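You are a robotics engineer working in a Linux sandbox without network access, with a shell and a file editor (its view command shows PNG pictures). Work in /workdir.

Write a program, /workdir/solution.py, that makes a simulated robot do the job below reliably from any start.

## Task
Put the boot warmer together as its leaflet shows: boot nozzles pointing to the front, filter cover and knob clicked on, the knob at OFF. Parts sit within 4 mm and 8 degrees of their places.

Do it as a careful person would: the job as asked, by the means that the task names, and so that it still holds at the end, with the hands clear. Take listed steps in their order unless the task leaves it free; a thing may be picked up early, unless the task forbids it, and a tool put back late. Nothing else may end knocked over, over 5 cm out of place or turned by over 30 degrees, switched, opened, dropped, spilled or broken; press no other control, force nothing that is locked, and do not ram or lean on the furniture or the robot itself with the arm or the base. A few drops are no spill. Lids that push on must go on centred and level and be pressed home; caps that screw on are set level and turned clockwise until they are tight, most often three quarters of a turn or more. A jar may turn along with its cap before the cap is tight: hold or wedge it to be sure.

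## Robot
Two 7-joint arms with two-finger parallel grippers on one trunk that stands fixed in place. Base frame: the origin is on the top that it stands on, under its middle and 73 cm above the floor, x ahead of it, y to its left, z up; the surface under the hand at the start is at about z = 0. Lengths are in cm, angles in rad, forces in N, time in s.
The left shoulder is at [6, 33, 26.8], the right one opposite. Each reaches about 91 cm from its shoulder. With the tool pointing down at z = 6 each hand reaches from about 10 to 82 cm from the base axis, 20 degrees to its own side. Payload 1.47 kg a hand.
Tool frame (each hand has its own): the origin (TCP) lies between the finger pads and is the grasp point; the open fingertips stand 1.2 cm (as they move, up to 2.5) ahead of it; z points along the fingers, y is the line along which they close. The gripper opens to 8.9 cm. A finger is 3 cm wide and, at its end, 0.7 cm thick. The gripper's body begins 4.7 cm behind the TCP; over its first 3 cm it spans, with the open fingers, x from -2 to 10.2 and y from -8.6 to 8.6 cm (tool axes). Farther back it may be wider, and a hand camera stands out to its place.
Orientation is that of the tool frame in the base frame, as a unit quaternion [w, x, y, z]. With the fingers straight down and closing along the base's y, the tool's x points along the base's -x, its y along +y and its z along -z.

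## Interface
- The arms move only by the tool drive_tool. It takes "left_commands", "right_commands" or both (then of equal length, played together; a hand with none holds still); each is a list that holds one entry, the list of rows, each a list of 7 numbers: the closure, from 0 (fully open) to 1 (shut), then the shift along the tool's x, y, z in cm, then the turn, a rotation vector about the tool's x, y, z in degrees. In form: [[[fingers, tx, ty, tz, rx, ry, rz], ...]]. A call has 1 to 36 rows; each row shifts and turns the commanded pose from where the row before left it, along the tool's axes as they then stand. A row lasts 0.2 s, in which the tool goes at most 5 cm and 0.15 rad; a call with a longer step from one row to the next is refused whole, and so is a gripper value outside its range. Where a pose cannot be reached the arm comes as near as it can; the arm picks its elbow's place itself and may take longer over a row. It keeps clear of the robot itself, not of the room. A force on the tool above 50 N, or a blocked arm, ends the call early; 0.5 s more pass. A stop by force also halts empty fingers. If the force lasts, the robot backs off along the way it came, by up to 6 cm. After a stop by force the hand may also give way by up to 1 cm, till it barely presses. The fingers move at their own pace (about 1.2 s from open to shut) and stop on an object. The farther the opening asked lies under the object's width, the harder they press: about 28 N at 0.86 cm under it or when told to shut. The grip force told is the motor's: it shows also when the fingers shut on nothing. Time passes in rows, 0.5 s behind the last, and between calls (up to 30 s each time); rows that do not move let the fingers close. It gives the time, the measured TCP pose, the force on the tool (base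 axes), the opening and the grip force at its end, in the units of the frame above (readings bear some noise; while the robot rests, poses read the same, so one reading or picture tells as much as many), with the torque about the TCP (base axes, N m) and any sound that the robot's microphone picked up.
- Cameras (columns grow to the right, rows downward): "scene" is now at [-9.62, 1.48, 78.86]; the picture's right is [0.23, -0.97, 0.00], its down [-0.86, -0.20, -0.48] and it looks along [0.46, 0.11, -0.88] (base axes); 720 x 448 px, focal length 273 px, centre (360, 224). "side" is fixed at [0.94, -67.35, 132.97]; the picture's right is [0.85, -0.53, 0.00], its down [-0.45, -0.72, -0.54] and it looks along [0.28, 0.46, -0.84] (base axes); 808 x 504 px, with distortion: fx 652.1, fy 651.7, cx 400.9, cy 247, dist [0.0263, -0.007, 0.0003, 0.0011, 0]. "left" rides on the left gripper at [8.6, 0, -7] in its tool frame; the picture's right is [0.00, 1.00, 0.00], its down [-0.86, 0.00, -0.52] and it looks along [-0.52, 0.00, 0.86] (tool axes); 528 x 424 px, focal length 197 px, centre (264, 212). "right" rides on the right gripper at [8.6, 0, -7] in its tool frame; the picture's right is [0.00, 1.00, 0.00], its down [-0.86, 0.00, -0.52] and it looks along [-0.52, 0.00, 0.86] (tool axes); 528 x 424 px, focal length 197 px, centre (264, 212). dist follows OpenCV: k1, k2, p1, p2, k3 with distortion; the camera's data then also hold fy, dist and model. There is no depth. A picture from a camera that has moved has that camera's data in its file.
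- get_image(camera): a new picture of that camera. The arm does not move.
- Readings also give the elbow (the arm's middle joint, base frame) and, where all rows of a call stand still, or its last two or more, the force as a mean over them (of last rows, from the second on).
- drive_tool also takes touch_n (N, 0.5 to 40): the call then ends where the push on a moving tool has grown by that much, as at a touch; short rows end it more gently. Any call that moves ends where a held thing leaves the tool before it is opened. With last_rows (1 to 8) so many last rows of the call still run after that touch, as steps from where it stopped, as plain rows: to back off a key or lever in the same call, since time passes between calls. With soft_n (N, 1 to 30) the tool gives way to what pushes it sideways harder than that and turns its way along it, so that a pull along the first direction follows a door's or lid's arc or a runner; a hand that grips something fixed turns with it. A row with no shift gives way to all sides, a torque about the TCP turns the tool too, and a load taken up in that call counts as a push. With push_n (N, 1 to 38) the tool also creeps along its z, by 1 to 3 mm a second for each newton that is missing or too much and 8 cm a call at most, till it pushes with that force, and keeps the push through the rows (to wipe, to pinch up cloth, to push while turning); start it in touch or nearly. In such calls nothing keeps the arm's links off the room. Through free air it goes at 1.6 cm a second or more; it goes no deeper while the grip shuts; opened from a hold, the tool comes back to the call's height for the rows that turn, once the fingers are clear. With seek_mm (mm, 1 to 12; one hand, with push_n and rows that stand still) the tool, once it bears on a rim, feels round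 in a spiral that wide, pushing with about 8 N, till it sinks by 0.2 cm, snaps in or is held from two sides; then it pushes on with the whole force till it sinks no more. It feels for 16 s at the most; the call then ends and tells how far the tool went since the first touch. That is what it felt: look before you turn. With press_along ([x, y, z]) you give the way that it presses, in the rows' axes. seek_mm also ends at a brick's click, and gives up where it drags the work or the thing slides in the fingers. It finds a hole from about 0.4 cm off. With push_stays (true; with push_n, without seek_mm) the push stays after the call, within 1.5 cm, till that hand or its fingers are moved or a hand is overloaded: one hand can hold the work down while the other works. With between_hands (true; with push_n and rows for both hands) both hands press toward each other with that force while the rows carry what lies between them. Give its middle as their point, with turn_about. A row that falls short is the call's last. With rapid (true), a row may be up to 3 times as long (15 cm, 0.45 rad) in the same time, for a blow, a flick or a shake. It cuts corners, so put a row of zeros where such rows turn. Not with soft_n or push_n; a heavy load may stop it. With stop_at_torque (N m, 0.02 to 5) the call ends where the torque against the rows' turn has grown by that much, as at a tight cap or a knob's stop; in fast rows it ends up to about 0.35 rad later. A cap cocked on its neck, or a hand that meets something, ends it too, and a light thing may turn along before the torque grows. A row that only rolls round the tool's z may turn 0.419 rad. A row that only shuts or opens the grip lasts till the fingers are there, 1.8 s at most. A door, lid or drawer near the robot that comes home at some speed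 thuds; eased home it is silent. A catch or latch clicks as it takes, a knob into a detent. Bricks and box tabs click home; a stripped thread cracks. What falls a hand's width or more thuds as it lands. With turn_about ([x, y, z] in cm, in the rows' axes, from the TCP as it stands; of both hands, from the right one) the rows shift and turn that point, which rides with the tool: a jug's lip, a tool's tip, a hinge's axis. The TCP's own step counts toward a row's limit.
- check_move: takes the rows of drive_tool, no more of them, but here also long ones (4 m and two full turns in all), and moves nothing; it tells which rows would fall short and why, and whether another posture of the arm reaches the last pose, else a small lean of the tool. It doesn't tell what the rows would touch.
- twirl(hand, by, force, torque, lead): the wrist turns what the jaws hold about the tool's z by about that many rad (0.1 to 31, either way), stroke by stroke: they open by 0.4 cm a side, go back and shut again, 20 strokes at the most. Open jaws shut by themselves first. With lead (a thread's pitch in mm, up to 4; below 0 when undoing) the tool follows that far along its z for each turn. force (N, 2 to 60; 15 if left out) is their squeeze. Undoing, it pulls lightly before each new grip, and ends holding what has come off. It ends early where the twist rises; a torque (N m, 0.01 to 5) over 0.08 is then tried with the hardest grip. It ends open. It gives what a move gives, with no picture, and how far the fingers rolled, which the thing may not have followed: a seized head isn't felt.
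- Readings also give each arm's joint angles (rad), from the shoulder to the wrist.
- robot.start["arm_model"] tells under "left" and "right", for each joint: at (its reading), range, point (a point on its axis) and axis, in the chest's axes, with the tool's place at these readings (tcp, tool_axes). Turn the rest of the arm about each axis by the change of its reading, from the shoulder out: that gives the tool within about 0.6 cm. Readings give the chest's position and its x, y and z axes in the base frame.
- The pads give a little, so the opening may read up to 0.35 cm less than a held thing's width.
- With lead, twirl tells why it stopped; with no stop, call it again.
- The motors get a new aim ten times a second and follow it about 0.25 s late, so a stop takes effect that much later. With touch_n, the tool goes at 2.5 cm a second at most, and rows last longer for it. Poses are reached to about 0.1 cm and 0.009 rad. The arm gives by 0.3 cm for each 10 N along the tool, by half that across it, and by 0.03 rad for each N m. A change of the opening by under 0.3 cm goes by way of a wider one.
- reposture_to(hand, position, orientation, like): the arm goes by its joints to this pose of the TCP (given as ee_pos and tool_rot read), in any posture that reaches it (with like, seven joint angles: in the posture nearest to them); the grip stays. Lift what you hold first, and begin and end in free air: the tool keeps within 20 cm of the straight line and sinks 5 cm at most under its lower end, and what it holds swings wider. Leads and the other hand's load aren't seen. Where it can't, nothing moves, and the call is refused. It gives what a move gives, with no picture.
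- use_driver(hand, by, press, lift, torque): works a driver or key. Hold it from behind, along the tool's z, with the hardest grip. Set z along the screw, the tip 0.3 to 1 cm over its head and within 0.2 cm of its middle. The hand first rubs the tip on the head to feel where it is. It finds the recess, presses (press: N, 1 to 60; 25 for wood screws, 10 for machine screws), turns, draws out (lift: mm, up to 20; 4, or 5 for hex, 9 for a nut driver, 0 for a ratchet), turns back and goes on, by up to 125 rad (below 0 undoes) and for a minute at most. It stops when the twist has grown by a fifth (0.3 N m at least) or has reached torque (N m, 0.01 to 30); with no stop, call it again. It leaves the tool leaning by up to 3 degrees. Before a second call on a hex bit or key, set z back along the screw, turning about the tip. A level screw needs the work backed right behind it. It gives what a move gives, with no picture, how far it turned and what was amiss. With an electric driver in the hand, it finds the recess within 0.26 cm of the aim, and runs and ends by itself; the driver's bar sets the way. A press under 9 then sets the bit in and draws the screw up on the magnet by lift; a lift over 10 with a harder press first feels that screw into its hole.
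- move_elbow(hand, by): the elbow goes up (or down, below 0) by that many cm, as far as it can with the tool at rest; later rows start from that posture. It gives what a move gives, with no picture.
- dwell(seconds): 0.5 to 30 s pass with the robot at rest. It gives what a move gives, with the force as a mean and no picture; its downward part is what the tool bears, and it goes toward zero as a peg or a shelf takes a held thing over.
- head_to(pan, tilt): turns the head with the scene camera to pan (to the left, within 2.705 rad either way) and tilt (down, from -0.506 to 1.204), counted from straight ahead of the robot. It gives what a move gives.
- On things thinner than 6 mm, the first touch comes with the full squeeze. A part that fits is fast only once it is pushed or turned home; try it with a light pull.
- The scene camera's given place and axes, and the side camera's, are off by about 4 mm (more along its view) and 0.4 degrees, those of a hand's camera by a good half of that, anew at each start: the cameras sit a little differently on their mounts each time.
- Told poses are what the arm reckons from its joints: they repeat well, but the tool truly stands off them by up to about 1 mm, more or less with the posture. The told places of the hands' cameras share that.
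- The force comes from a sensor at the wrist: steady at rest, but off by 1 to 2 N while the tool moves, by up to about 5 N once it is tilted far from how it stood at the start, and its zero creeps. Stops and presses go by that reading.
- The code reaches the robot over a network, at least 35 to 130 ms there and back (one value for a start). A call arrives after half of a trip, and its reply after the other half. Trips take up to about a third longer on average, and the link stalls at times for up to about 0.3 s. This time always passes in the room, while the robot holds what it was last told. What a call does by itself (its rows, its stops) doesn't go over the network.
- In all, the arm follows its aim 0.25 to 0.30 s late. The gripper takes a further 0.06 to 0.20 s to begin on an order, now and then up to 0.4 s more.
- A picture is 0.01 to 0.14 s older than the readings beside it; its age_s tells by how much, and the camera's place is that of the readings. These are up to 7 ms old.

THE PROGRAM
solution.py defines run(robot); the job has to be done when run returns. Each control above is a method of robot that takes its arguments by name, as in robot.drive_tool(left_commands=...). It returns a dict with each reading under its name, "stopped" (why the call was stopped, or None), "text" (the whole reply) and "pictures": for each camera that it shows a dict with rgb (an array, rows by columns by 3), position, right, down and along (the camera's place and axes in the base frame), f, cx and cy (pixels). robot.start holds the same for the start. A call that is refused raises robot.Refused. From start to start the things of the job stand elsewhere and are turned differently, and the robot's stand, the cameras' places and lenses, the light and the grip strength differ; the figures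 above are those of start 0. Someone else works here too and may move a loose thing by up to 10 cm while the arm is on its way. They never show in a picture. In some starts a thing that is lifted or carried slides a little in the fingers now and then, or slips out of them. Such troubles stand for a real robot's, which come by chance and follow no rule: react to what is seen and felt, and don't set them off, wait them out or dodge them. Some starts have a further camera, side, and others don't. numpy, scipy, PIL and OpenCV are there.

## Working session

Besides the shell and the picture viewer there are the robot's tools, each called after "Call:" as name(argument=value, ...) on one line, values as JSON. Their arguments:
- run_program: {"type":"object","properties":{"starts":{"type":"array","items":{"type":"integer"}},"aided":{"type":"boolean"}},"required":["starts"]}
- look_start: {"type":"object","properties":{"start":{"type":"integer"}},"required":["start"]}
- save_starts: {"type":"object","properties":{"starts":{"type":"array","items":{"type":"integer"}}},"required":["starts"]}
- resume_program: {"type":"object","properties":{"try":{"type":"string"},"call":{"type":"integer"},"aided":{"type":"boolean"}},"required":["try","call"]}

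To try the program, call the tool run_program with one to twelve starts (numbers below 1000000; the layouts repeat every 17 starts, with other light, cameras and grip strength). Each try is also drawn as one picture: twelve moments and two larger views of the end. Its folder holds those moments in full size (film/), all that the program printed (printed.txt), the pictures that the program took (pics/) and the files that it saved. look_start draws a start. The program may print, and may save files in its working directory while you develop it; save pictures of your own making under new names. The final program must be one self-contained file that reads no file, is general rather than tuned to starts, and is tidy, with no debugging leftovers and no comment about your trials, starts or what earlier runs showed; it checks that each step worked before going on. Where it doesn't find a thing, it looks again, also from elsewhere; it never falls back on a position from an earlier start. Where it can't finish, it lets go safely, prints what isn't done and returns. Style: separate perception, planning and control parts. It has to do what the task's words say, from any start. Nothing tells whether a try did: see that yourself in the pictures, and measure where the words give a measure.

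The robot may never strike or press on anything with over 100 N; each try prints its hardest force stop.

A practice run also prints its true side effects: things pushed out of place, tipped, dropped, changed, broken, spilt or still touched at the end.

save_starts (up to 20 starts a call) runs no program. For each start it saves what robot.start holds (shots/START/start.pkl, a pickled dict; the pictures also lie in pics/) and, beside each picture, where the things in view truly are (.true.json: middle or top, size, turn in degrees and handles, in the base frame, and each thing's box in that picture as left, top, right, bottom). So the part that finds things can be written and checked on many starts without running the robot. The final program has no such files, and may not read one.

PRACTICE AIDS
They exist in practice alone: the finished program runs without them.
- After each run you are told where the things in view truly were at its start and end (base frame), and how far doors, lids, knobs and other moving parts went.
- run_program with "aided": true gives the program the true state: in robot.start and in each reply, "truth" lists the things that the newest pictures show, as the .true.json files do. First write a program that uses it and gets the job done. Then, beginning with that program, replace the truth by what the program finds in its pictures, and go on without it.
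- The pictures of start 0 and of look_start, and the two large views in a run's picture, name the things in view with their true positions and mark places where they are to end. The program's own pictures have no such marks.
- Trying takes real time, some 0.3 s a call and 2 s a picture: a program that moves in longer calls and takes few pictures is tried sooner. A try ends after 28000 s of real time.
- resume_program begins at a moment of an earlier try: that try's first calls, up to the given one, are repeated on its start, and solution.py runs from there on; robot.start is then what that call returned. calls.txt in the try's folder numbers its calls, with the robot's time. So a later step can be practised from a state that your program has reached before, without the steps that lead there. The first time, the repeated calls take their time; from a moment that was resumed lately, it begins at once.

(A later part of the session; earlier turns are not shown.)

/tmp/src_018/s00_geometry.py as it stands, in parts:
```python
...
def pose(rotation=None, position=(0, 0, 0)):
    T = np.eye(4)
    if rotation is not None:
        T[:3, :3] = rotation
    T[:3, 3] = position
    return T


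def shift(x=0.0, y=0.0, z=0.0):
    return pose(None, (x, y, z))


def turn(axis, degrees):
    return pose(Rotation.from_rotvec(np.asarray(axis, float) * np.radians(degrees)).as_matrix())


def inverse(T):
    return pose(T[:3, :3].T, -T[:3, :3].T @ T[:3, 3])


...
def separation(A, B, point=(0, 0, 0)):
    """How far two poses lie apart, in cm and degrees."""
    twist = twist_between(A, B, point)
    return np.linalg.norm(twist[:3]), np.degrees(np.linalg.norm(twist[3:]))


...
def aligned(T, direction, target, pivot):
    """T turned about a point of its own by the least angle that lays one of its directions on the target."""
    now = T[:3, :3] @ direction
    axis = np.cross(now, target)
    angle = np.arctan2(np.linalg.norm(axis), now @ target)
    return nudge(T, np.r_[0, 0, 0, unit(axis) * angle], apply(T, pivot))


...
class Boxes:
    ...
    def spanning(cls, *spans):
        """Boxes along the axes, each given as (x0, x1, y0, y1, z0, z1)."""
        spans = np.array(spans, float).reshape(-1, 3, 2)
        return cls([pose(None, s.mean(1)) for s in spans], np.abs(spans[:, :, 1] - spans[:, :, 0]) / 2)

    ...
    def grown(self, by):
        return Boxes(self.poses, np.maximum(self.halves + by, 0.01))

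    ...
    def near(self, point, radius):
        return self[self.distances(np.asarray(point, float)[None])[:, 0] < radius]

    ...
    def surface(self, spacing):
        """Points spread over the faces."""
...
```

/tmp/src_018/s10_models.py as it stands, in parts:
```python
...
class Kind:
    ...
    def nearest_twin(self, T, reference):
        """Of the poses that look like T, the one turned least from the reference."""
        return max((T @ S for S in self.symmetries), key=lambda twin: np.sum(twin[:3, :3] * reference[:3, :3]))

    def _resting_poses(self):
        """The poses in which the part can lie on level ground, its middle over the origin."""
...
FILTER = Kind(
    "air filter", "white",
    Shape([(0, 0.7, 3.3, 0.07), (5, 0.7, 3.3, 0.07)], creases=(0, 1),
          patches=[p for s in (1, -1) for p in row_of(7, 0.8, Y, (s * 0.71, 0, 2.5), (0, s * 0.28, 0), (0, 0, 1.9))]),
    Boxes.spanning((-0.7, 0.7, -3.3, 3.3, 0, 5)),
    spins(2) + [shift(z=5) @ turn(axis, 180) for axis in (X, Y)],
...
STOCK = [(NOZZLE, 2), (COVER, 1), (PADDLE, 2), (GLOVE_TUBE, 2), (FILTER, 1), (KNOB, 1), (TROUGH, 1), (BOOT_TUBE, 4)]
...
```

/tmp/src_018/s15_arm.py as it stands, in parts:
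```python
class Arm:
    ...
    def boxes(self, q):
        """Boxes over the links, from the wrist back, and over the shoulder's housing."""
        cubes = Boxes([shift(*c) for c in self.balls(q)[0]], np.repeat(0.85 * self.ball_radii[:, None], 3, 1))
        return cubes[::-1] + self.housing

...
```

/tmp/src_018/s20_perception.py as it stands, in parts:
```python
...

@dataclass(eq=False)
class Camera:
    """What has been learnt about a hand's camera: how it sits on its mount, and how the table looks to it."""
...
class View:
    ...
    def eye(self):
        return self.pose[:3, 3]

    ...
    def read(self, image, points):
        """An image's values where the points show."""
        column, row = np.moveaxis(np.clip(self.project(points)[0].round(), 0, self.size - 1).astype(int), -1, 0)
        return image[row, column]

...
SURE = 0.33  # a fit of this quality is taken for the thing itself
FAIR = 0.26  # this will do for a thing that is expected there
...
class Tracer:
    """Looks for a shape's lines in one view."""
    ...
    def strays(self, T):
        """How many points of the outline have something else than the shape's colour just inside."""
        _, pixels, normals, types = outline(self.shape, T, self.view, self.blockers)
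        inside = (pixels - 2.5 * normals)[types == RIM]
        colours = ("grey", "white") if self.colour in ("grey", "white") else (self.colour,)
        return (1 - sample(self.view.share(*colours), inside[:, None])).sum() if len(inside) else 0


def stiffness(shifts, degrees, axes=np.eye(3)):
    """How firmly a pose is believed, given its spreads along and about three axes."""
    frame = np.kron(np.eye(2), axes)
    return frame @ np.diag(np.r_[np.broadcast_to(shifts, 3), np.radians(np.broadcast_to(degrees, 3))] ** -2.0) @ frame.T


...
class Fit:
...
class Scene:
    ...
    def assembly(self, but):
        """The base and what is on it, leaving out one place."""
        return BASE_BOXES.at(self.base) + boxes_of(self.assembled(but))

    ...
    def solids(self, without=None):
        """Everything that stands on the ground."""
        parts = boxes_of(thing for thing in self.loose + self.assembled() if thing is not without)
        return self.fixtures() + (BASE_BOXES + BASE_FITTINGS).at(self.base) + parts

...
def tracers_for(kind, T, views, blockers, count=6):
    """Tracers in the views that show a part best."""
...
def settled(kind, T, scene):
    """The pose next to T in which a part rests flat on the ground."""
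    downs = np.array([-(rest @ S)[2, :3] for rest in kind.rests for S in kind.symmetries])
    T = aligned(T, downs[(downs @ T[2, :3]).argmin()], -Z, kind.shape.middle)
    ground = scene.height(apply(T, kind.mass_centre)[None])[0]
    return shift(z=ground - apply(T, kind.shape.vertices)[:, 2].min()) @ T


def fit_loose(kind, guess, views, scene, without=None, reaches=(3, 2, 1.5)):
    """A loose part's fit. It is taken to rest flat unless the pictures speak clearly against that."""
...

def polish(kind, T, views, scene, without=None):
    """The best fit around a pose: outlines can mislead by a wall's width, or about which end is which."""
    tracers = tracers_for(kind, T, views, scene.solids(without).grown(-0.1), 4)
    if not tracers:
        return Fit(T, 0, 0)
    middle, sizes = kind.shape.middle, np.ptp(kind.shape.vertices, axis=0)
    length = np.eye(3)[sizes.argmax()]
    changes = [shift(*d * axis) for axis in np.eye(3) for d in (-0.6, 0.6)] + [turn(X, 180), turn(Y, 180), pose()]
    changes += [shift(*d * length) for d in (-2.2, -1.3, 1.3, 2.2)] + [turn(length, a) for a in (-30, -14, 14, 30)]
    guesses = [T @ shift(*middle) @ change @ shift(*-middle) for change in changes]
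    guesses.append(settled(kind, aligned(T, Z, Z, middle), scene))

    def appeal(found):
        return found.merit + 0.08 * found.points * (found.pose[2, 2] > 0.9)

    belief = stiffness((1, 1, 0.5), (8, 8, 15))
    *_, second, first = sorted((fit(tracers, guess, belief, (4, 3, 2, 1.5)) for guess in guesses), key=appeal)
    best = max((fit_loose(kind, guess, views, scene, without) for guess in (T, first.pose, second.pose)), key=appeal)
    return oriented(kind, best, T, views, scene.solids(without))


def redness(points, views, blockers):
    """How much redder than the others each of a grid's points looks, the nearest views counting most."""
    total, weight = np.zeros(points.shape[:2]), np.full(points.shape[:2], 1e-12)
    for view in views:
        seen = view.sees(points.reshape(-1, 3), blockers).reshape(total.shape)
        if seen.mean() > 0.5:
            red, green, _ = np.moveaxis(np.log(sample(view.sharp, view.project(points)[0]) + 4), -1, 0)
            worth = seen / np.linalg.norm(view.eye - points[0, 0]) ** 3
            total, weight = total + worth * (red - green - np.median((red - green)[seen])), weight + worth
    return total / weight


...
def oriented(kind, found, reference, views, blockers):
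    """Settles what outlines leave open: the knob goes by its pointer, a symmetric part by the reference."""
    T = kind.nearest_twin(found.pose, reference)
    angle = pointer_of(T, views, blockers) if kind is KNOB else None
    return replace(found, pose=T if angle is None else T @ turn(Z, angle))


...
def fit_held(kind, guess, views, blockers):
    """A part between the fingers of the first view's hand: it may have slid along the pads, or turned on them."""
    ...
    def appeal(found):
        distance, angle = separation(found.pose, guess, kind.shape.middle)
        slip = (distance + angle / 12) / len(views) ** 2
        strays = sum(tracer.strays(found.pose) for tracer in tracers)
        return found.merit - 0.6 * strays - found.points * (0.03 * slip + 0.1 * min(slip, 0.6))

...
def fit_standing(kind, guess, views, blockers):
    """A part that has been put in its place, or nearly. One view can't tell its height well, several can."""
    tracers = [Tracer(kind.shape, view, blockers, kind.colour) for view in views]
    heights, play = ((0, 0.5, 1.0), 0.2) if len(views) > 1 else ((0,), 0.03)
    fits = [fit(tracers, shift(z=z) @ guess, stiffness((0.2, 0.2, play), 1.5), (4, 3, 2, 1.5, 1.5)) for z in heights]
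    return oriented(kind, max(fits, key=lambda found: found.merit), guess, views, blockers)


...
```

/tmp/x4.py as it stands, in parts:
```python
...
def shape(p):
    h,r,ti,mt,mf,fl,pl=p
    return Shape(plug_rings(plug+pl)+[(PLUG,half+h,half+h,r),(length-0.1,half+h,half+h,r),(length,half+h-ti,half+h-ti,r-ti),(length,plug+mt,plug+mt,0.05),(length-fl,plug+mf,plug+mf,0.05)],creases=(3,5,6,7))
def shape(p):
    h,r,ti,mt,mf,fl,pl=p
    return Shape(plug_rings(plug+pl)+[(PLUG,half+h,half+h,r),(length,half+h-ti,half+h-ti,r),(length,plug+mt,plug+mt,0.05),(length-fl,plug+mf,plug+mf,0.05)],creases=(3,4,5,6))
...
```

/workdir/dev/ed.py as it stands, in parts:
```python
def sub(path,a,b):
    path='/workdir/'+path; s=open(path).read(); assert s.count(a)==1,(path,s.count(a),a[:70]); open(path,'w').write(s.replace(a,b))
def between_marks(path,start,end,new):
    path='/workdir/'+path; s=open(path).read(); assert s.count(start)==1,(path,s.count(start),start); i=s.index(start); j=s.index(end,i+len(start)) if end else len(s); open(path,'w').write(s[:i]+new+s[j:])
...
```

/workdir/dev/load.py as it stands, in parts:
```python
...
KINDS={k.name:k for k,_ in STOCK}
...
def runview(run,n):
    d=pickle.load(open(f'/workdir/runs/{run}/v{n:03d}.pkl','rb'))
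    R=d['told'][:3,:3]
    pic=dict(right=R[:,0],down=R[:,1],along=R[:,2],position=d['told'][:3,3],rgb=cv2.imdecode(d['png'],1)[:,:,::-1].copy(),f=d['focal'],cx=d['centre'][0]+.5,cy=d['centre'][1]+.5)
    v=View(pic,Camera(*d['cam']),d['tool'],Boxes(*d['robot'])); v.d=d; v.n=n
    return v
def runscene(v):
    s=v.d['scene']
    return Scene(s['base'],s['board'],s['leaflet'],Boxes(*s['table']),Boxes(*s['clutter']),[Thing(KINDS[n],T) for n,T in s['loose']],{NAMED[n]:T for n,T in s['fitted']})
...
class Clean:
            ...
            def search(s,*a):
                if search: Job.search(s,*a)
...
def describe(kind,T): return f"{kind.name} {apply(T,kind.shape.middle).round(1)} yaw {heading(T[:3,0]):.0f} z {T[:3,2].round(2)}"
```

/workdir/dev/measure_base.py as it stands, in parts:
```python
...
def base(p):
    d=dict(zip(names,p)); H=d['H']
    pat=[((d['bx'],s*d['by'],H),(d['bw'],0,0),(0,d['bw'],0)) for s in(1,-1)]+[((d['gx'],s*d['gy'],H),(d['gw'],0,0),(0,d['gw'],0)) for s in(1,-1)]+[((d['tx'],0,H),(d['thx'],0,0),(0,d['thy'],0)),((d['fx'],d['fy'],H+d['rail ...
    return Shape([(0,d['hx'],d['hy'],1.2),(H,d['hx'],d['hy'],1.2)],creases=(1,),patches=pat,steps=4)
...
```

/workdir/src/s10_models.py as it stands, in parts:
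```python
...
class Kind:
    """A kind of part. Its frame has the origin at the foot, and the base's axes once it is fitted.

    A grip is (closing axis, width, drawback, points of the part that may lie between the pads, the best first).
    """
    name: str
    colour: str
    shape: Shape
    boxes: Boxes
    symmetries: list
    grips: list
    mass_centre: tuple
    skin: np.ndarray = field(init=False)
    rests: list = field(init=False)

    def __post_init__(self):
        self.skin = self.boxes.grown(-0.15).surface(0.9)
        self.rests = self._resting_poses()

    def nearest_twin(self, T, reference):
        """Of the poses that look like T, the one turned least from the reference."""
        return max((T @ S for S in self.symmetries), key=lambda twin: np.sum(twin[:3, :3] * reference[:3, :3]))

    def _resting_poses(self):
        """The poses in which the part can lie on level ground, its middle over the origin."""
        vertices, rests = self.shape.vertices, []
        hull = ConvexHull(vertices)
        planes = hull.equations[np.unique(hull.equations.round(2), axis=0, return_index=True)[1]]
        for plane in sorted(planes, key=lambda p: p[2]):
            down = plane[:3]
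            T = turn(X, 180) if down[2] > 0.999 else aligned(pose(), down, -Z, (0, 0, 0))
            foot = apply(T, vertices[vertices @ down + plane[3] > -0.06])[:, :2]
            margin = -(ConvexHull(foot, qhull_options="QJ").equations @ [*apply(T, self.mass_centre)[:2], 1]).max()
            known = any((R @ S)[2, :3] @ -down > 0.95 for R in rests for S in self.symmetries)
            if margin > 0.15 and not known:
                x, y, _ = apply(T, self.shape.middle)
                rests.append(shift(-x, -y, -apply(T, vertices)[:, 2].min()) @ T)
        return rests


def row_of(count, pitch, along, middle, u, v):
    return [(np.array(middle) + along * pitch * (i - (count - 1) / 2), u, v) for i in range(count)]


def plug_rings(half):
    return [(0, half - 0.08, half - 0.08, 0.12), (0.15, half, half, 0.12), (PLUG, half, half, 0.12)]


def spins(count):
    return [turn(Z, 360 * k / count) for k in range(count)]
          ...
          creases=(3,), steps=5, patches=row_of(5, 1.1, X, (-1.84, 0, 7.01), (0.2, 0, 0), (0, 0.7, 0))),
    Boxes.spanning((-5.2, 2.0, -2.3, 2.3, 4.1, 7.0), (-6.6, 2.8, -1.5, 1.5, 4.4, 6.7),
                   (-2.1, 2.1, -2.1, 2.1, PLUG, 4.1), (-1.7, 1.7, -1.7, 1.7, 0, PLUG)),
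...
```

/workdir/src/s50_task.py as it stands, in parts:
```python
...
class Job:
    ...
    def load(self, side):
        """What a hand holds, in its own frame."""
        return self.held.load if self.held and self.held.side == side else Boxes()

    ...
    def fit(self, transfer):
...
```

View /tmp/m.png

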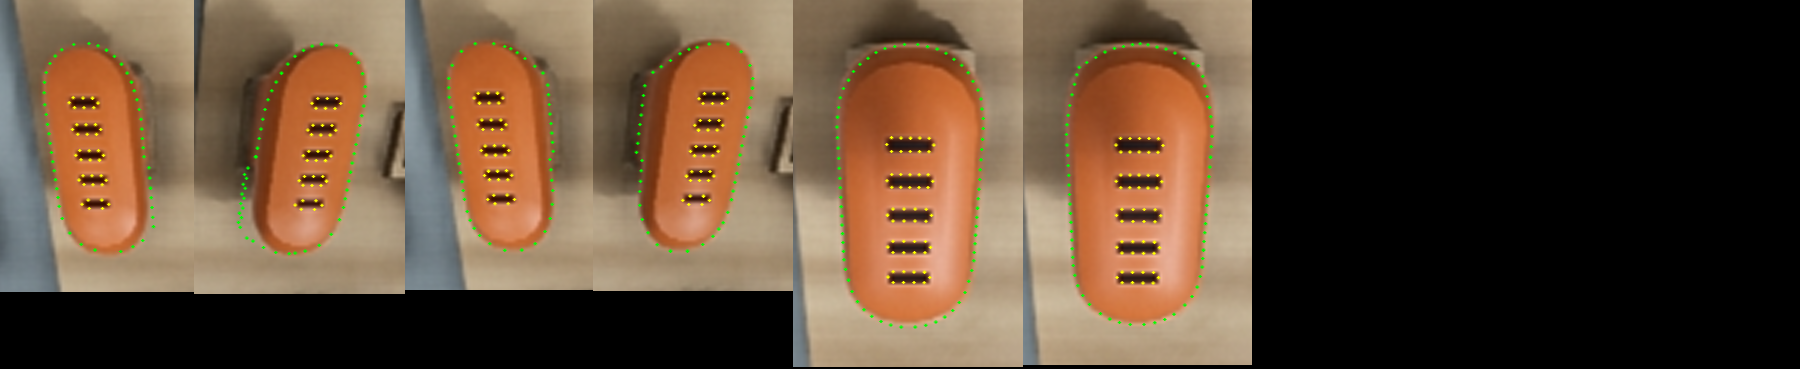

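```bash
cd /workdir; grep -n "class \|    def " src/s30_planning.py; sed -n '/^class Transfer/,/^class Planner/p' src/s30_planning.py; sed -n '/def put_aside/,/def viewpoints/p' src/s30_planning.py
```

```text
18:class Leg:
24:class Mover:
27:    def __init__(self, arm, obstacles, other_arm, gap, load=None):
35:    def lowest(self, tools):
39:    def link_room(self, q):
44:    def self_room(self, q):
48:    def room(self, q):
52:    def _climb(self, q, room):
61:    def _bends(self, a, b):
73:    def _room_along(self, *keys):
78:    def route(self, start, goal, least=0.9):
98:    def _sidesteps(self, q):
110:    def any_route(self, start, haven, goal):
190:class Transfer:
205:    def pick(self):
209:    def lifted(self):
214:    def clear_of_part(self):
220:    def load(self):
224:    def release(self):
228:    def hover(self):
232:class Planner:
235:    def __init__(self, arms):
241:    def _mover(self, scene, side, without, gap, load=None, other_arm=None):
246:    def _wariness(self, side, tools):
257:    def _stance(scene, tools, width):
266:    def cramp(self, scene, thing, tools, width):
276:    def _postures(self, scene, side, thing, tools, width):
284:    def _options(self, scene, thing, goals, place):
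308:    def _rehearse(self, scene, transfer):
323:    def _best(self, scene, options, rank=lambda option: option.cost):
338:    def _fittings(self, scene, thing, place):
344:    def free_spots(scene, thing, count=4):
361:    def _set_downs(self, scene, thing, rest):
369:    def _effort_from(self, scene, thing, T, place):
376:    def _regrasp(self, scene, thing, place):
395:    def _clearing(self, scene, thing, place):
407:    def _slides(self, scene, thing):
425:    def _drag(self, scene, thing):
450:    def put_aside(self, scene, transfer, joints):
467:    def _outlooks(mover, targets, blockers, distances, elevations):
479:    def viewpoints(self, scene, point, sides, load=None, count=3):
495:    def side_viewpoints(self, scene, transfer, holder):
506:    def next_transfer(self, scene, place, busy):
class Transfer:
    """A way to take a thing to a goal. The grasp is the tool's pose in the part's frame."""
    cost: float
    side: str
    thing: Thing
    grasp: np.ndarray
    width: float
    goal: np.ndarray
    at_pick: np.ndarray
    at_goal: np.ndarray
    place: Place = None
    backs_out: bool = False
    drags: bool = False

    @property
    def pick(self):
        return self.thing.pose @ self.grasp

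    @property
    def lifted(self):
        """Where the route sets off: straight above the pick, or back along the fingers if something overhangs it."""
        return shift(z=LIFT) @ self.pick @ shift(z=-STAND_OFF * self.backs_out)

    @property
    def clear_of_part(self):
        """How far back from the pick the fingertips are still short of the part."""
        skin = apply(inverse(self.grasp), self.thing.kind.skin)
        return min(fingertip(self.width) - skin[np.abs(skin[:, 0]) < 2.2, 2].min() + 2.0, STAND_OFF - 3)

    @property
    def load(self):
        return self.thing.kind.boxes.at(inverse(self.grasp))

    @property
    def release(self):
        return self.goal @ self.grasp

    @property
    def hover(self):
        return shift(z=HOVER + (self.place.slide if self.place else 0)) @ self.release


class Planner:
    def put_aside(self, scene, transfer, joints):
        """The same transfer with a new goal: a free spot, on which the part rests as it did before."""
        kind, side = transfer.thing.kind, transfer.side
        spots = [shift(*spot) @ turn(Z, yaw) @ shift(*-transfer.thing.middle) @ transfer.thing.pose
                 for spot in self.free_spots(scene, transfer.thing, 8) for yaw in range(0, 360, 30)]
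        goals = np.array([settled(kind, T, scene) for T in spots]).reshape(-1, 4, 4)
        q, effort = self._postures(scene, side, None, goals @ transfer.grasp, transfer.width)
        effort += self.cramp(scene, None, shift(z=0.5) @ goals @ transfer.grasp, transfer.width)
        laden = self._mover(scene, side, None, transfer.width, transfer.load)
        for k in np.argsort(effort)[:min(np.isfinite(effort).sum(), 30)]:
            aside = replace(transfer, goal=goals[k], at_goal=q[k], place=None)
            above, reached = self.arms[side].follow(aside.hover[None], q[k])
            if reached[0] and laden.any_route(joints, self.parked[side], above[0]):
                return aside
        return None

    @staticmethod
    def _outlooks(mover, targets, blockers, distances, elevations):
        """Poses from which a hand's camera sees some points, with their postures, lines of sight and drawbacks."""
        middle = targets.mean(0)
        tools = np.array([viewpoint(middle, distance, azimuth, elevation) for distance in distances
                          for elevation in elevations for azimuth in range(0, 360, 30)])
        eyes = (tools @ CAMERA_MOUNT)[:, :3, 3]
        hidden = np.array([blockers.hide(eye, targets).mean() for eye in eyes])
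        q, strain = mover.arm.solve(tools)
        safe = (mover.lowest(tools) > CRUISE - 1) & (mover.room(q) > 2.5)
        costs = strain + 2 * hidden + np.linalg.norm(eyes - middle, axis=1) / 20
        return tools, q, unit(middle - eyes), np.where(safe, costs, np.inf)

    def viewpoints(self, scene, point, sides, load=None, count=3):
```

```bash
cd /workdir; ls runs | awk -F_ '{print $1}' | uniq -c | tr '\n' ' '; df -h /workdir | tail -1; grep -h "polish\|held \|standing" runs/018_start*/log.txt | awk 'NR%150==1' | cut -c1-200; cat dev/ed.py
```

```text
      1 002       1 003       1 004       1 005       1 006       3 007      12 008       3 009       2 010       1 011      12 012       1 013       1 014      12 015       1 016       1 017      12 018      12 019       3 020       1 021       1 022 /dev/vda        252G  6.0G   76G   8% /
  polish drip trough v0,1,2,3 at [ 22.4 -26.6   2.5] q 0.51 n 1263 moved [0.18 0.74] 
  held boot tube v43 q 0.65 n 244 in tool [ 0.02  0.   -0.05] [-0.1 -0.1  0.1] err [-0.07  0.13  0.22] yaw 90/180 tilt 0.1/0
  standing drip trough v86,87,88,89 q 0.78 n 747 moved [ 0.04 -0.06 -0.08] [ 0.  -0.1  0. ] err [ 0.01  0.01 -0.11] yaw 0/0 tilt 0.1/0
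  polish timer knob v28,29 at [ 29.6 -39.4   2.1] q 0.58 n 105 moved [0.01 0.16] err [ 0.01 -0.01 -0.05] yaw -28/-28 tilt 0.0/0
  polish glove paddle v76,77 at [ 18.3 -44.6   4.7] q 0.63 n 161 moved [0.02 0.37] err [ 0.08  0.09 -0.05] yaw -1/179 tilt 0.0/0
  held air filter v22 q 0.87 n 353 in tool [ 0.21 -0.04  0.57] [-0.1 -3.5  0.1] err [0.03 0.07 0.01] yaw 0/0 tilt 3.5/2
  polish glove tube v69 at [ 48.5 -12.6   6. ] q 0.60 n 106 moved [0.24 0.89] err [0.01 0.08 0.  ] yaw -4/-5 tilt 0.0/0
  polish glove tube v0,1,2,3 at [35.2 23.8  6. ] q 0.55 n 501 moved [0.13 6.17] 
  standing boot tube v47 q 0.59 n 58 moved [-0.02 -0.06  0.  ] [ 0.   0.1 -0.4] err [ 0.01 -0.07 -0.04] yaw -1/179 tilt 0.2/0
def sub(path,a,b):
    path='/workdir/'+path; s=open(path).read(); assert s.count(a)==1,(path,s.count(a),a[:70]); open(path,'w').write(s.replace(a,b))
def between_marks(path,start,end,new):
    path='/workdir/'+path; s=open(path).read(); assert s.count(start)==1,(path,s.count(start),start); i=s.index(start); j=s.index(end,i+len(start)) if end else len(s); open(path,'w').write(s[:i]+new+s[j:])
M,A,P,L,C,T='src/s10_models.py','src/s15_arm.py','src/s20_perception.py','src/s30_planning.py','src/s40_control.py','src/s50_task.py'
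```

```bash
cd /workdir; cp -r src /tmp/src_019; cat > /tmp/e.py <<'E'
exec(open('/workdir/dev/ed.py').read())
sub(M,'''    A grip is (closing axis, width, drawback, points of the part that may lie between the pads, the best first).
''','''    The first of its boxes is its body. A grip is (closing axis, width, drawback, points of the part that may lie
    between the pads, the best first).
''')
sub(M,'''    rests: list = field(init=False)

    def __post_init__(self):
        self.skin = self.boxes.grown(-0.15).surface(0.9)
        self.rests = self._resting_poses()
''','''    rests: list = field(init=False)
    lookalikes: list = field(init=False)

    def __post_init__(self):
        self.skin = self.boxes.grown(-0.15).surface(0.9)
        self.rests = self._resting_poses()
        self.lookalikes = self._lookalikes()

    @property
    def long_axis(self):
        return np.eye(3)[np.ptp(self.shape.vertices, axis=0).argmax()]
''')
sub(M,'''        return rests

''','''        return rests

    def _lookalikes(self):
        """The other ways round in which the body fills much the same room: end for end, or rolled."""
        body, turns = self.boxes.poses[0], [pose()]
        for flip, roll in itertools.product((0, 180), (0, 90, 180, 270)):
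            R = turn(np.roll(self.long_axis, 1), flip) @ turn(self.long_axis, roll)
            if not any(np.allclose((known @ S)[:3, :3], R[:3, :3]) for known in turns for S in self.symmetries):
                turns.append(R)
        return [body @ R @ inverse(body) for R in turns[1:]]

''')
sub(M,"Boxes.spanning((-5.2, 2.0, -2.3, 2.3, 4.1, 7.0), (-6.6, 2.8, -1.5, 1.5, 4.4, 6.7),","Boxes.spanning((-6.6, 2.8, -1.5, 1.5, 4.4, 6.7), (-5.2, 2.0, -2.3, 2.3, 4.1, 7.0),")
E
python /tmp/e.py
cat > dev/cases.py <<'E'
exec(open('/workdir/dev/load.py').read())
import re,functools
def logs(*batches): return [os.path.basename(os.path.dirname(f)) for b in batches for f in sorted(glob.glob(f'/workdir/runs/{b}_start*/log.txt'))]
@functools.lru_cache(30)
def rv(run,n): return runview(run,n)
def vec(s): return np.array([float(x) for x in s.split()])
def cases(run,what):
    for l in open(f'/workdir/runs/{run}/log.txt'):
        m=re.match(rf'  {what} ([a-z ]+) v([\d,]+) .*err \[([^\]]+)\]',l)
        if m and np.linalg.norm(vec(m[3]))<0.45: yield KINDS[m[1]],[int(n) for n in m[2].split(',')],l
def loose_cases(run):
    for kind,ns,l in cases(run,'polish'):
        at=vec(re.search(r'at \[([^\]]+)\]',l)[1])
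        for n in (ns[-1]+1,ns[-1]):
            if not os.path.exists(f'/workdir/runs/{run}/v{n:03d}.pkl'): continue
            sc=runscene(rv(run,n)); th=[t for t in sc.loose if t.kind is kind and np.linalg.norm(t.middle-at)<0.3]
            if th: yield kind,[rv(run,k) for k in ns],sc,th[0]; break
E
cat > /tmp/t4.py <<'E'
exec(open('/workdir/dev/cases.py').read())
for k,_ in STOCK: print(k.name,len(k.lookalikes),k.long_axis)
rows=[]
def score(f,tr): return f.merit-0.6*sum(t.strays(f.pose) for t in tr)
for run in logs(*sys.argv[2:]):
    for kind,ns,l in cases(run,sys.argv[1]):
        V=[rv(run,n) for n in ns]; sc=runscene(V[0])
        if sys.argv[1]=='held':
            if not V[0].d['held']: continue
            g=V[0].tool@inverse(V[0].d['held'][1]); B=sc.solids(); f=fit_held(kind,g,V,B); B=B.near(g[:3,3],30)
        else:
            tr=[t for t in V[0].d['truth'] if t['name']==kind.name]; err=vec(re.search(r'err \[([^\]]+)\]',l)[1])
            if V[0].d['held']: continue
            pl=[p for p in sc.fitted if p.kind is kind]
            if not pl: continue
            p=pl[-1]; B=sc.assembly(p).grown(-0.05); f=fit_standing(kind,sc.base@sc.fitted[p],V,B)
            if f.points<25 or f.quality<FAIR: continue
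        tr=[Tracer(kind.shape,v,B,kind.colour) for v in V]
        R=[fit(tr,f.pose@S,stiffness(0.3,4),(4,3,2,1.5)) for S in kind.lookalikes]
        rows.append((run,ns,kind.name,f.points,f.merit,score(f,tr),[(r.merit,score(r,tr),r.points) for r in R]))
pickle.dump(rows,open(f'/tmp/rows_{sys.argv[1]}.pkl','wb'))
E
export OMP_NUM_THREADS=1; (time python /tmp/t4.py held 015 018 020) > /tmp/o1 2>&1 & (time python /tmp/t4.py standing 015 018 020) > /tmp/o2 2>&1; wait; cat /tmp/o1; tail -4 /tmp/o2
```

```text
boot nozzle 7 [1. 0. 0.]
filter cover 3 [0. 1. 0.]
glove paddle 3 [0. 0. 1.]
glove tube 1 [0. 0. 1.]
air filter 1 [0. 1. 0.]
timer knob 3 [1. 0. 0.]
drip trough 3 [0. 1. 0.]
boot tube 1 [0. 0. 1.]

real	9m15.145s
user	8m27.641s
sys	0m1.597s

real	2m35.256s
user	2m20.511s
sys	0m0.959s
```

```bash
cd /workdir; cat > /tmp/t5.py <<'E'
import pickle,numpy as np,collections
np.set_printoptions(precision=2,suppress=True,linewidth=200)
for what in ('held','standing'):
    rows=pickle.load(open(f'/tmp/rows_{what}.pkl','rb')); G=collections.defaultdict(list)
    for run,ns,k,n,m,s,R in rows: G[k,len(ns)>1].append(((s-max(r[1] for r in R))/(n+30),(m-max(r[0] for r in R))/(n+30),n,run,ns))
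    print(what)
    for key,v in sorted(G.items()):
        a=np.array([x[:3] for x in v]); print(f'  {key[0]:13s} multi={key[1]:d} {len(v):3d} score',np.percentile(a[:,0],[0,5,25,50]),'merit',np.percentile(a[:,1],[0,5,25,50]),'n',np.median(a[:,2]), min(v)[3:])
E
python /tmp/t5.py
```

```text
held
  air filter    multi=0  28 score [0.43 0.47 0.5  0.55] merit [0.42 0.46 0.49 0.53] n 360.5 ('015_start42', [22])
  boot nozzle   multi=0  54 score [0.02 0.04 0.06 0.07] merit [0.03 0.04 0.06 0.07] n 221.0 ('015_start38', [61])
  boot tube     multi=0 128 score [-0.01  0.07  0.12  0.17] merit [-0.01  0.06  0.11  0.15] n 228.0 ('018_start66', [43])
  boot tube     multi=1  13 score [0.08 0.1  0.12 0.14] merit [0.09 0.11 0.14 0.14] n 275.0 ('018_start60', [69, 70])
  drip trough   multi=0  33 score [0.1  0.12 0.2  0.23] merit [0.09 0.12 0.19 0.24] n 548.0 ('018_start52', [34])
  drip trough   multi=1   3 score [0.2  0.2  0.21 0.22] merit [0.2  0.2  0.21 0.22] n 688.0 ('015_start42', [39, 40])
  filter cover  multi=0  32 score [0.25 0.3  0.36 0.37] merit [0.23 0.29 0.35 0.37] n 215.5 ('018_start55', [26])
  glove paddle  multi=0  95 score [0.13 0.17 0.24 0.3 ] merit [0.14 0.17 0.2  0.22] n 97.0 ('015_start38', [78])
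  glove paddle  multi=1  12 score [0.32 0.32 0.35 0.37] merit [0.2  0.21 0.22 0.24] n 269.0 ('020_start170', [125, 126])
  glove tube    multi=0  56 score [0.15 0.19 0.24 0.26] merit [0.03 0.06 0.09 0.12] n 131.0 ('015_start49', [77])
  glove tube    multi=1   4 score [0.13 0.14 0.17 0.24] merit [0.04 0.05 0.1  0.19] n 223.0 ('015_start49', [78, 79])
  timer knob    multi=0  37 score [0.1  0.1  0.16 0.18] merit [0.09 0.09 0.15 0.16] n 67.0 ('018_start66', [31])
  timer knob    multi=1   6 score [0.13 0.14 0.16 0.18] merit [0.13 0.14 0.16 0.17] n 84.0 ('015_start41', [32, 33])
standing
  air filter    multi=0  27 score [0.24 0.28 0.31 0.34] merit [0.24 0.29 0.32 0.34] n 72.0 ('015_start36', [23])
  air filter    multi=1   2 score [-0.08 -0.07 -0.07 -0.05] merit [0.11 0.11 0.12 0.12] n 111.0 ('018_start58', [87, 88, 89, 90])
  boot nozzle   multi=0  54 score [0.   0.04 0.05 0.07] merit [0.   0.04 0.05 0.07] n 121.5 ('018_start66', [61])
  boot nozzle   multi=1  53 score [0.21 0.28 0.31 0.32] merit [0.13 0.15 0.17 0.18] n 497.0 ('015_start37', [71, 72, 73])
  boot tube     multi=0 106 score [0.01 0.06 0.15 0.2 ] merit [0.02 0.05 0.11 0.17] n 143.0 ('018_start66', [53])
  boot tube     multi=1 114 score [-0.04 -0.03 -0.01 -0.01] merit [-0.05 -0.02 -0.01 -0.01] n 178.0 ('018_start66', [123, 124, 125])
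  drip trough   multi=0  27 score [-0.06  0.01  0.2   0.25] merit [-0.03  0.02  0.21  0.25] n 240.0 ('018_start66', [36])
  drip trough   multi=1  27 score [0.13 0.17 0.24 0.28] merit [0.12 0.18 0.26 0.29] n 754.0 ('020_start170', [128, 129, 130, 131])
  filter cover  multi=0  30 score [0.16 0.26 0.27 0.29] merit [0.16 0.26 0.27 0.29] n 143.0 ('015_start38', [27])
  filter cover  multi=1  26 score [0.25 0.25 0.29 0.3 ] merit [0.25 0.25 0.29 0.3 ] n 377.5 ('015_start46', [108, 109, 110, 111])
  glove paddle  multi=0  50 score [0.18 0.23 0.45 0.56] merit [0.08 0.11 0.2  0.28] n 55.0 ('020_start170', [127])
  glove paddle  multi=1  57 score [0.29 0.33 0.41 0.5 ] merit [0.15 0.18 0.21 0.26] n 235.0 ('015_start34', [99, 100, 101])
  glove tube    multi=0  52 score [0.04 0.07 0.1  0.13] merit [-0.02  0.01  0.04  0.06] n 97.0 ('015_start34', [76])
  glove tube    multi=1  69 score [-0.06 -0.05 -0.02 -0.  ] merit [-0.05 -0.05 -0.02 -0.  ] n 71.0 ('015_start37', [121, 122, 123, 124])
  timer knob    multi=0  27 score [0.03 0.07 0.17 0.18] merit [0.03 0.07 0.17 0.18] n 39.0 ('015_start37', [31])
  timer knob    multi=1  26 score [0.18 0.21 0.24 0.27] merit [0.18 0.21 0.24 0.27] n 127.5 ('015_start34', [102, 103, 104, 105])
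```

```bash
cd /workdir; cat > /tmp/e.py <<'E'
exec(open('/workdir/dev/ed.py').read())
between_marks(P,'def polish(kind','def redness(','''def credit(found, tracers):
    """A fit's merit, less what the colours inside its outline say against it."""
    return found.merit - 0.6 * sum(tracer.strays(found.pose) for tracer in tracers)


def polish(kind, T, views, scene, without=None):
    """The best fit around a pose: outlines can mislead by a wall's width, or about which way round a part is."""
    blockers = scene.solids(without).grown(-0.1)
    tracers = tracers_for(kind, T, views, blockers, 4)
    if not tracers:
        return Fit(T, 0, 0)
    middle, length = kind.shape.middle, kind.long_axis

    def appeal(found):
        return credit(found, tracers) + 0.08 * found.points * (found.pose[2, 2] > 0.9)

    def best_two(guesses):
        belief = stiffness((1, 1, 0.5), (8, 8, 15))
        return sorted((fit(tracers, guess, belief, (4, 3, 2, 1.5)) for guess in guesses), key=appeal)[::-1][:2]

    changes = [shift(*d * axis) for axis in np.eye(3) for d in (-0.6, 0.6)] + [pose()]
    changes += [shift(*d * length) for d in (-2.2, -1.3, 1.3, 2.2)] + [turn(length, a) for a in (-30, -14, 14, 30)]
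    near = best_two(T @ shift(*middle) @ change @ shift(*-middle) for change in changes)
    start = near[0].pose
    others = [start @ S for S in kind.lookalikes]
    rests = [settled(kind, other, scene) for other in others + [aligned(start, Z, Z, middle)]]
    plain = near[0].quality > 0.55 and start[2, 2] > 0.9
    offsets = [pose()] + [shift(*1.4 * turn(Z, a)[:2, 0]) for a in range(0, 0 if plain else 360, 45)]
    rivals = best_two(others + [offset @ rest for rest in distinct(kind, rests) for offset in offsets])
    guesses = distinct(kind, [T] + [found.pose for found in near + rivals])
    best = max((fit_loose(kind, guess, views, scene, without) for guess in guesses), key=appeal)
    return oriented(kind, best, T, views, scene.solids(without))


def distinct(kind, poses):
    """Some poses of a part, without those that are all but the same as an earlier one."""
    kept = []
    for T in poses:
        apart = (separation(kind.nearest_twin(T, known), known, kind.shape.middle) for known in kept)
        if all(distance > 0.15 or angle > 3 for distance, angle in apart):
            kept.append(T)
    return kept


def other_way_round(kind, T, views, blockers):
    """The pose of a part that the views show to be another way round than T, or None.

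    One view is readily believed, as it only leads to a closer look.
    """
    tracers = [Tracer(kind.shape, view, blockers.near(T[:3, 3], 30), kind.colour) for view in views]
    own, *others = (fit(tracers, T @ S, stiffness(0.5, 5), (5, 3, 2, 1.5, 1.5)) for S in [pose(), *kind.lookalikes])
    best = max(others, key=lambda found: credit(found, tracers))
    margin = (0.02 if len(views) == 1 else 0.09) * (own.points + 30)
    return best.pose if credit(best, tracers) > credit(own, tracers) + margin else None


''')
sub(P,'''        strays = sum(tracer.strays(found.pose) for tracer in tracers)
        return found.merit - 0.6 * strays - found.points''','''        return credit(found, tracers) - found.points''')
E
python /tmp/e.py
cat > dev/t_flip.py <<'E'
"""t_flip.py PART NPARTS STEP batches...: polish from the right pose and from wrong ways round, old against new"""
exec(open('/workdir/dev/cases.py').read())
import collections
new=polish; old_src=open('/tmp/src_019/s20_perception.py').read(); exec(old_src[old_src.index('def polish('):old_src.index('def redness(')]); old=polish; polish=new
part,parts,step=map(int,sys.argv[1:4]); rng=np.random.default_rng(part); G=collections.defaultdict(list); k=0
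def ok(kind,A,B):
    d,a=separation(kind.nearest_twin(A,B),B,kind.shape.middle); return d<0.6 and a<12
for run in logs(*sys.argv[4:])[part::parts]:
    for kind,V,sc,th in loose_cases(run):
        k+=1; upright=th.pose[2,2]>0.9 or kind is FILTER and th.pose[2,2]<-0.9
        if k%step and upright and len(V)<3: continue
        t0=time.time(); a=new(kind,th.pose,V,sc,th); t1=time.time(); b=old(kind,th.pose,V,sc,th); t2=time.time()
        S=kind.lookalikes[rng.integers(len(kind.lookalikes))]
        w=fit_loose(kind,settled(kind,shift(*rng.normal(0,0.6,2))@th.pose@S,sc),V,sc,th)
        c=new(kind,w.pose,V,sc,th) if w.quality>0.25 else None
        r=(ok(kind,a.pose,th.pose),ok(kind,b.pose,th.pose),c and ok(kind,c.pose,th.pose))
        G[kind.name,min(len(V),3),upright].append((*r,t1-t0,t2-t1))
        if r[0]!=r[1] or r[2] is not None and not r[2] and c.quality>SURE: print(run,[v.n for v in V],describe(kind,th.pose),r,f'q {a.quality:.2f} {b.quality:.2f}', c and (round(c.quality,2),describe(kind,c.pose)) if r[0] else describe(kind,a.pose),flush=True)
pickle.dump(dict(G),open(f'/tmp/flip{part}.pkl','wb'))
E
cat > dev/t_flip_sum.py <<'E'
import pickle,glob,collections,numpy as np
G=collections.defaultdict(list)
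for f in glob.glob('/tmp/flip?.pkl'):
    for k,v in pickle.load(open(f,'rb')).items(): G[k]+=v
for k,v in sorted(G.items()):
    w=[x[2] for x in v if x[2] is not None]
    print(k,len(v),'new',sum(x[0] for x in v),'old',sum(x[1] for x in v),'recovered',sum(w),'/',len(w),'t %.1f %.1f'%tuple(np.mean([x[3:] for x in v],0)))
E
export OMP_NUM_THREADS=1; for p in 0 1; do timeout 570 python dev/t_flip.py $p 2 7 018 020 > /tmp/o$p 2>&1 & done; wait; cat /tmp/o0 /tmp/o1 | cut -c1-230; python dev/t_flip_sum.py
```

```text
018_start51 [55, 56] boot tube [35.2 55.3  2.1] yaw -19 z [ 0.32  0.95 -0.  ] (np.True_, np.True_, np.False_) q 0.66 0.66 (np.float64(0.4), 'boot tube [34.8 54.2  2.1] yaw 163 z [0.29 0.96 0.  ]')
018_start55 [39] drip trough [ 53.9 -54.1   1.2] yaw 0 z [0. 0. 1.] (np.True_, np.True_, np.False_) q 0.75 0.75 (np.float64(0.62), 'drip trough [ 53.9 -54.9   1.2] yaw 0 z [ 0. -0.  1.]')
018_start57 [59, 60] boot tube [ 3.  20.8  2.1] yaw 10 z [-0.97 -0.24  0.  ] (np.True_, np.True_, np.False_) q 0.56 0.56 (np.float64(0.34), 'boot tube [ 2.6 20.8  2.1] yaw -68 z [ 0.96  0.27 -0.  ]')
018_start57 [62] boot tube [13.8 16.2  2.1] yaw -97 z [ 0. -1. -0.] (np.True_, np.True_, np.False_) q 0.52 0.52 (np.float64(0.35), 'boot tube [13.8 16.1  2.1] yaw -95 z [0.02 1.   0.  ]')
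018_start62 [30, 31, 32] drip trough [ 18.9 -41.    2.1] yaw 146 z [-0.14  0.    0.99] (np.True_, np.True_, np.False_) q 0.66 0.66 (np.float64(0.41), 'drip trough [ 18.7 -40.9   1.2] yaw 146 z [-0.  0.  1.]')
018_start62 [88, 89, 90] glove paddle [30.  54.5  1.3] yaw 67 z [ 0.39  0.91 -0.11] (np.True_, np.True_, np.False_) q 0.71 0.71 (np.float64(0.43), 'glove paddle [29.7 53.7  1.3] yaw -113 z [ 0.39  0.91 -0.11]')
020_start170 [54] boot tube [ 46.5 -18.3   6.6] yaw 61 z [-0.  0.  1.] (np.True_, np.True_, np.False_) q 0.68 0.68 (np.float64(0.35), 'boot tube [ 46.3 -19.1   6.6] yaw 61 z [ 0. -0. -1.]')
020_start170 [72, 73] boot tube [35.2 55.4  2.1] yaw 72 z [ 0.31  0.95 -0.  ] (np.True_, np.True_, np.False_) q 0.69 0.69 (np.float64(0.35), 'boot tube [34.7 54.   2.1] yaw -50 z [0.29 0.96 0.  ]')
018_start52 [32] drip trough [ 21.4 -38.5   2.2] yaw 122 z [ 0.03 -0.02  1.  ] (np.True_, np.True_, np.False_) q 0.56 0.56 (np.float64(0.4), 'drip trough [ 20.6 -39.2   1.2] yaw 122 z [ 0. -0.  1.]')
018_start54 [32, 33, 34] drip trough [19.4 -3.9  1.8] yaw -174 z [-0.22  0.01  0.97] (np.True_, np.True_, np.False_) q 0.64 0.65 (np.float64(0.56), 'drip trough [19.3 -3.3  1.8] yaw -174 z [-0.25 -0.    0.97]')
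018_start54 [107, 108] glove paddle [ 61.7 -48.    1.3] yaw -90 z [ 0.   -0.99 -0.11] (np.True_, np.True_, np.False_) q 0.75 0.75 (np.float64(0.49), 'glove paddle [ 61.7 -47.    1.3] yaw 92 z [ 0.03 -0.99 -0.11]')
018_start58 [39, 40, 41] drip trough [ 22.2 -24.8   2.4] yaw 35 z [-0. -0.  1.] (np.True_, np.True_, np.False_) q 0.68 0.68 (np.float64(0.59), 'drip trough [ 21.8 -24.2   2.3] yaw 35 z [-0.01 -0.01  1.  ]')
('air filter', 1, np.True_) 1 new 1 old 1 recovered 0 / 0 t 0.3 0.2
('air filter', 2, np.True_) 2 new 2 old 2 recovered 1 / 1 t 0.8 0.5
('boot nozzle', 1, np.True_) 5 new 5 old 5 recovered 2 / 2 t 0.6 0.3
('boot nozzle', 2, np.True_) 3 new 3 old 3 recovered 0 / 0 t 1.1 0.5
('boot nozzle', 3, np.True_) 6 new 6 old 6 recovered 0 / 0 t 1.3 0.9
('boot tube', 1, False) 15 new 15 old 15 recovered 6 / 7 t 0.7 0.3
('boot tube', 1, np.True_) 8 new 8 old 8 recovered 4 / 5 t 0.4 0.3
('boot tube', 2, False) 11 new 11 old 11 recovered 2 / 5 t 1.1 0.6
('boot tube', 2, np.True_) 8 new 8 old 8 recovered 4 / 4 t 0.8 0.7
('boot tube', 3, False) 14 new 14 old 14 recovered 7 / 7 t 1.4 0.7
('boot tube', 3, np.True_) 4 new 4 old 4 recovered 1 / 1 t 0.9 0.7
('drip trough', 1, np.True_) 3 new 3 old 3 recovered 0 / 2 t 0.5 0.3
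('drip trough', 2, np.True_) 2 new 2 old 2 recovered 1 / 1 t 1.1 1.0
('drip trough', 3, np.True_) 11 new 11 old 11 recovered 4 / 7 t 1.4 1.0
('filter cover', 1, np.True_) 1 new 1 old 1 recovered 1 / 1 t 0.4 0.3
('filter cover', 2, np.True_) 3 new 3 old 3 recovered 3 / 3 t 0.9 0.7
('filter cover', 3, np.True_) 2 new 2 old 2 recovered 1 / 1 t 0.9 0.7
('glove paddle', 1, False) 20 new 20 old 20 recovered 8 / 8 t 0.8 0.3
('glove paddle', 1, np.True_) 5 new 5 old 5 recovered 0 / 0 t 0.3 0.2
('glove paddle', 2, False) 15 new 15 old 15 recovered 2 / 3 t 1.8 0.6
('glove paddle', 2, np.True_) 6 new 6 old 6 recovered 0 / 0 t 0.6 0.4
('glove paddle', 3, False) 17 new 17 old 17 recovered 0 / 1 t 2.1 0.8
('glove paddle', 3, np.True_) 3 new 3 old 3 recovered 0 / 0 t 0.9 0.7
('glove tube', 1, False) 4 new 4 old 4 recovered 2 / 2 t 0.5 0.3
('glove tube', 1, np.True_) 5 new 5 old 5 recovered 1 / 1 t 0.4 0.2
('glove tube', 2, False) 4 new 4 old 4 recovered 1 / 1 t 1.0 0.6
('glove tube', 2, np.True_) 2 new 2 old 2 recovered 1 / 1 t 0.8 0.5
('glove tube', 3, False) 4 new 4 old 4 recovered 2 / 2 t 1.3 0.6
('glove tube', 3, np.True_) 7 new 7 old 7 recovered 1 / 1 t 0.9 0.8
('timer knob', 1, np.True_) 7 new 7 old 7 recovered 1 / 1 t 0.5 0.2
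('timer knob', 3, np.True_) 4 new 4 old 4 recovered 0 / 0 t 0.8 0.6
```

```bash
cd /workdir; cat > /tmp/e.py <<'E'
exec(open('/workdir/dev/ed.py').read())
between_marks(P,'def polish(kind','def distinct(','''def small_changes(kind):
    """Shifts along a part's axes and rolls about its length, of the sizes by which outlines can mislead."""
    changes = [shift(*d * axis) for axis in np.eye(3) for d in (-1.3, -0.6, 0.6, 1.3)]
    changes += [shift(*d * kind.long_axis) for d in (-2.2, 2.2)] + [turn(kind.long_axis, a) for a in (-30, -14, 14, 30)]
    return [shift(*kind.shape.middle) @ change @ shift(*-kind.shape.middle) for change in changes]


def polish(kind, T, views, scene, without=None):
    """The best fit around a pose, with the part that way round or any other."""
    tracers = tracers_for(kind, T, views, scene.solids(without).grown(-0.1), 4)
    if not tracers:
        return Fit(T, 0, 0)

    @cache
    def appeal(found):
        return credit(found, tracers) + 0.08 * found.points * (found.pose[2, 2] > 0.9)

    def refit(guess):
        return fit(tracers, guess, stiffness((1, 1, 0.5), (8, 8, 15)), (4, 3, 2, 1.5))

    def climb(found):
        for _ in range(3):
            last, found = found, max([found] + [refit(found.pose @ C) for C in small_changes(kind)], key=appeal)
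            if appeal(found) - appeal(last) < 0.03 * found.points:
                break
        return found

    own = climb(refit(T))
    others = [T @ S for S in kind.lookalikes]
    others += [settled(kind, other, scene) for other in [*others, aligned(T, Z, Z, kind.shape.middle)]]
    rivals = sorted((refit(other) for other in distinct(kind, [T, *others], 1.0, 30)[1:]), key=appeal)[-3:]
    plain = own.quality > 0.55 and own.pose[2, 2] > 0.9
    rivals = [climb(rival) for rival in rivals if not plain or rival.quality > 0.7 * own.quality]
    guesses = distinct(kind, [T, own.pose, *(rival.pose for rival in rivals)], 0.15, 3)
    best = max((fit_loose(kind, guess, views, scene, without) for guess in guesses), key=appeal)
    return oriented(kind, best, T, views, scene.solids(without))


''')
sub(P,'''def distinct(kind, poses):
    """Some poses of a part, without those that are all but the same as an earlier one."""''','''def distinct(kind, poses, least_distance, least_angle):
    """Some poses of a part, without those that are much the same as an earlier one."""''')
sub(P,"distance > 0.15 or angle > 3 for","distance > least_distance or angle > least_angle for")
sub(P,"@dataclass\nclass Fit:","@dataclass(eq=False)\nclass Fit:")
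E
python /tmp/e.py
export OMP_NUM_THREADS=1; for p in 0 1; do python dev/t_flip.py $p 2 7 018 020 > /tmp/o$p 2>&1 & done; wait; cat /tmp/o0 /tmp/o1 | sed 's/np\.//g' | cut -c1-230; python dev/t_flip_sum.py
```

```text
018_start62 [30, 31, 32] drip trough [ 18.9 -41.    2.1] yaw 146 z [-0.14  0.    0.99] (True_, True_, False_) q 0.66 0.66 (float64(0.68), 'drip trough [ 18.8 -41.2   1.9] yaw -34 z [ 0.17 -0.   -0.99]')
018_start52 [32] drip trough [ 21.4 -38.5   2.2] yaw 122 z [ 0.03 -0.02  1.  ] (True_, True_, False_) q 0.56 0.56 (float64(0.47), 'drip trough [ 21.3 -38.8   1.2] yaw 122 z [-0. -0.  1.]')
('air filter', 1, np.True_) 1 new 1 old 1 recovered 0 / 0 t 0.3 0.2
('air filter', 2, np.True_) 2 new 2 old 2 recovered 1 / 1 t 0.7 0.6
('boot nozzle', 1, np.True_) 5 new 5 old 5 recovered 2 / 2 t 0.9 0.3
('boot nozzle', 2, np.True_) 3 new 3 old 3 recovered 0 / 0 t 1.3 0.5
('boot nozzle', 3, np.True_) 6 new 6 old 6 recovered 0 / 0 t 2.1 0.7
('boot tube', 1, False) 15 new 15 old 15 recovered 7 / 7 t 1.4 0.3
('boot tube', 1, np.True_) 8 new 8 old 8 recovered 5 / 5 t 1.0 0.3
('boot tube', 2, False) 11 new 11 old 11 recovered 5 / 5 t 2.8 0.5
('boot tube', 2, np.True_) 8 new 8 old 8 recovered 4 / 4 t 1.2 0.6
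('boot tube', 3, False) 14 new 14 old 14 recovered 7 / 7 t 3.1 0.7
('boot tube', 3, np.True_) 4 new 4 old 4 recovered 1 / 1 t 1.5 0.8
('drip trough', 1, np.True_) 3 new 3 old 3 recovered 1 / 2 t 1.3 0.4
('drip trough', 2, np.True_) 2 new 2 old 2 recovered 1 / 1 t 2.4 0.9
('drip trough', 3, np.True_) 11 new 11 old 11 recovered 6 / 7 t 2.7 1.0
('filter cover', 1, np.True_) 1 new 1 old 1 recovered 1 / 1 t 0.4 0.3
('filter cover', 2, np.True_) 3 new 3 old 3 recovered 3 / 3 t 0.7 0.5
('filter cover', 3, np.True_) 2 new 2 old 2 recovered 1 / 1 t 0.9 0.7
('glove paddle', 1, False) 20 new 20 old 20 recovered 8 / 8 t 1.6 0.3
('glove paddle', 1, np.True_) 5 new 5 old 5 recovered 0 / 0 t 0.4 0.3
('glove paddle', 2, False) 15 new 15 old 15 recovered 2 / 3 t 3.1 0.6
('glove paddle', 2, np.True_) 6 new 6 old 6 recovered 0 / 0 t 0.6 0.4
('glove paddle', 3, False) 17 new 17 old 17 recovered 1 / 1 t 3.6 0.7
('glove paddle', 3, np.True_) 3 new 3 old 3 recovered 0 / 0 t 0.7 0.6
('glove tube', 1, False) 4 new 4 old 4 recovered 2 / 2 t 1.2 0.3
('glove tube', 1, np.True_) 5 new 5 old 5 recovered 1 / 1 t 0.7 0.2
('glove tube', 2, False) 4 new 4 old 4 recovered 1 / 1 t 3.0 0.5
('glove tube', 2, np.True_) 2 new 2 old 2 recovered 1 / 1 t 1.0 0.5
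('glove tube', 3, False) 4 new 4 old 4 recovered 2 / 2 t 2.8 0.6
('glove tube', 3, np.True_) 7 new 7 old 7 recovered 1 / 1 t 1.8 0.7
('timer knob', 1, np.True_) 7 new 7 old 7 recovered 1 / 1 t 1.2 0.2
('timer knob', 3, np.True_) 4 new 4 old 4 recovered 0 / 0 t 0.8 0.5
```

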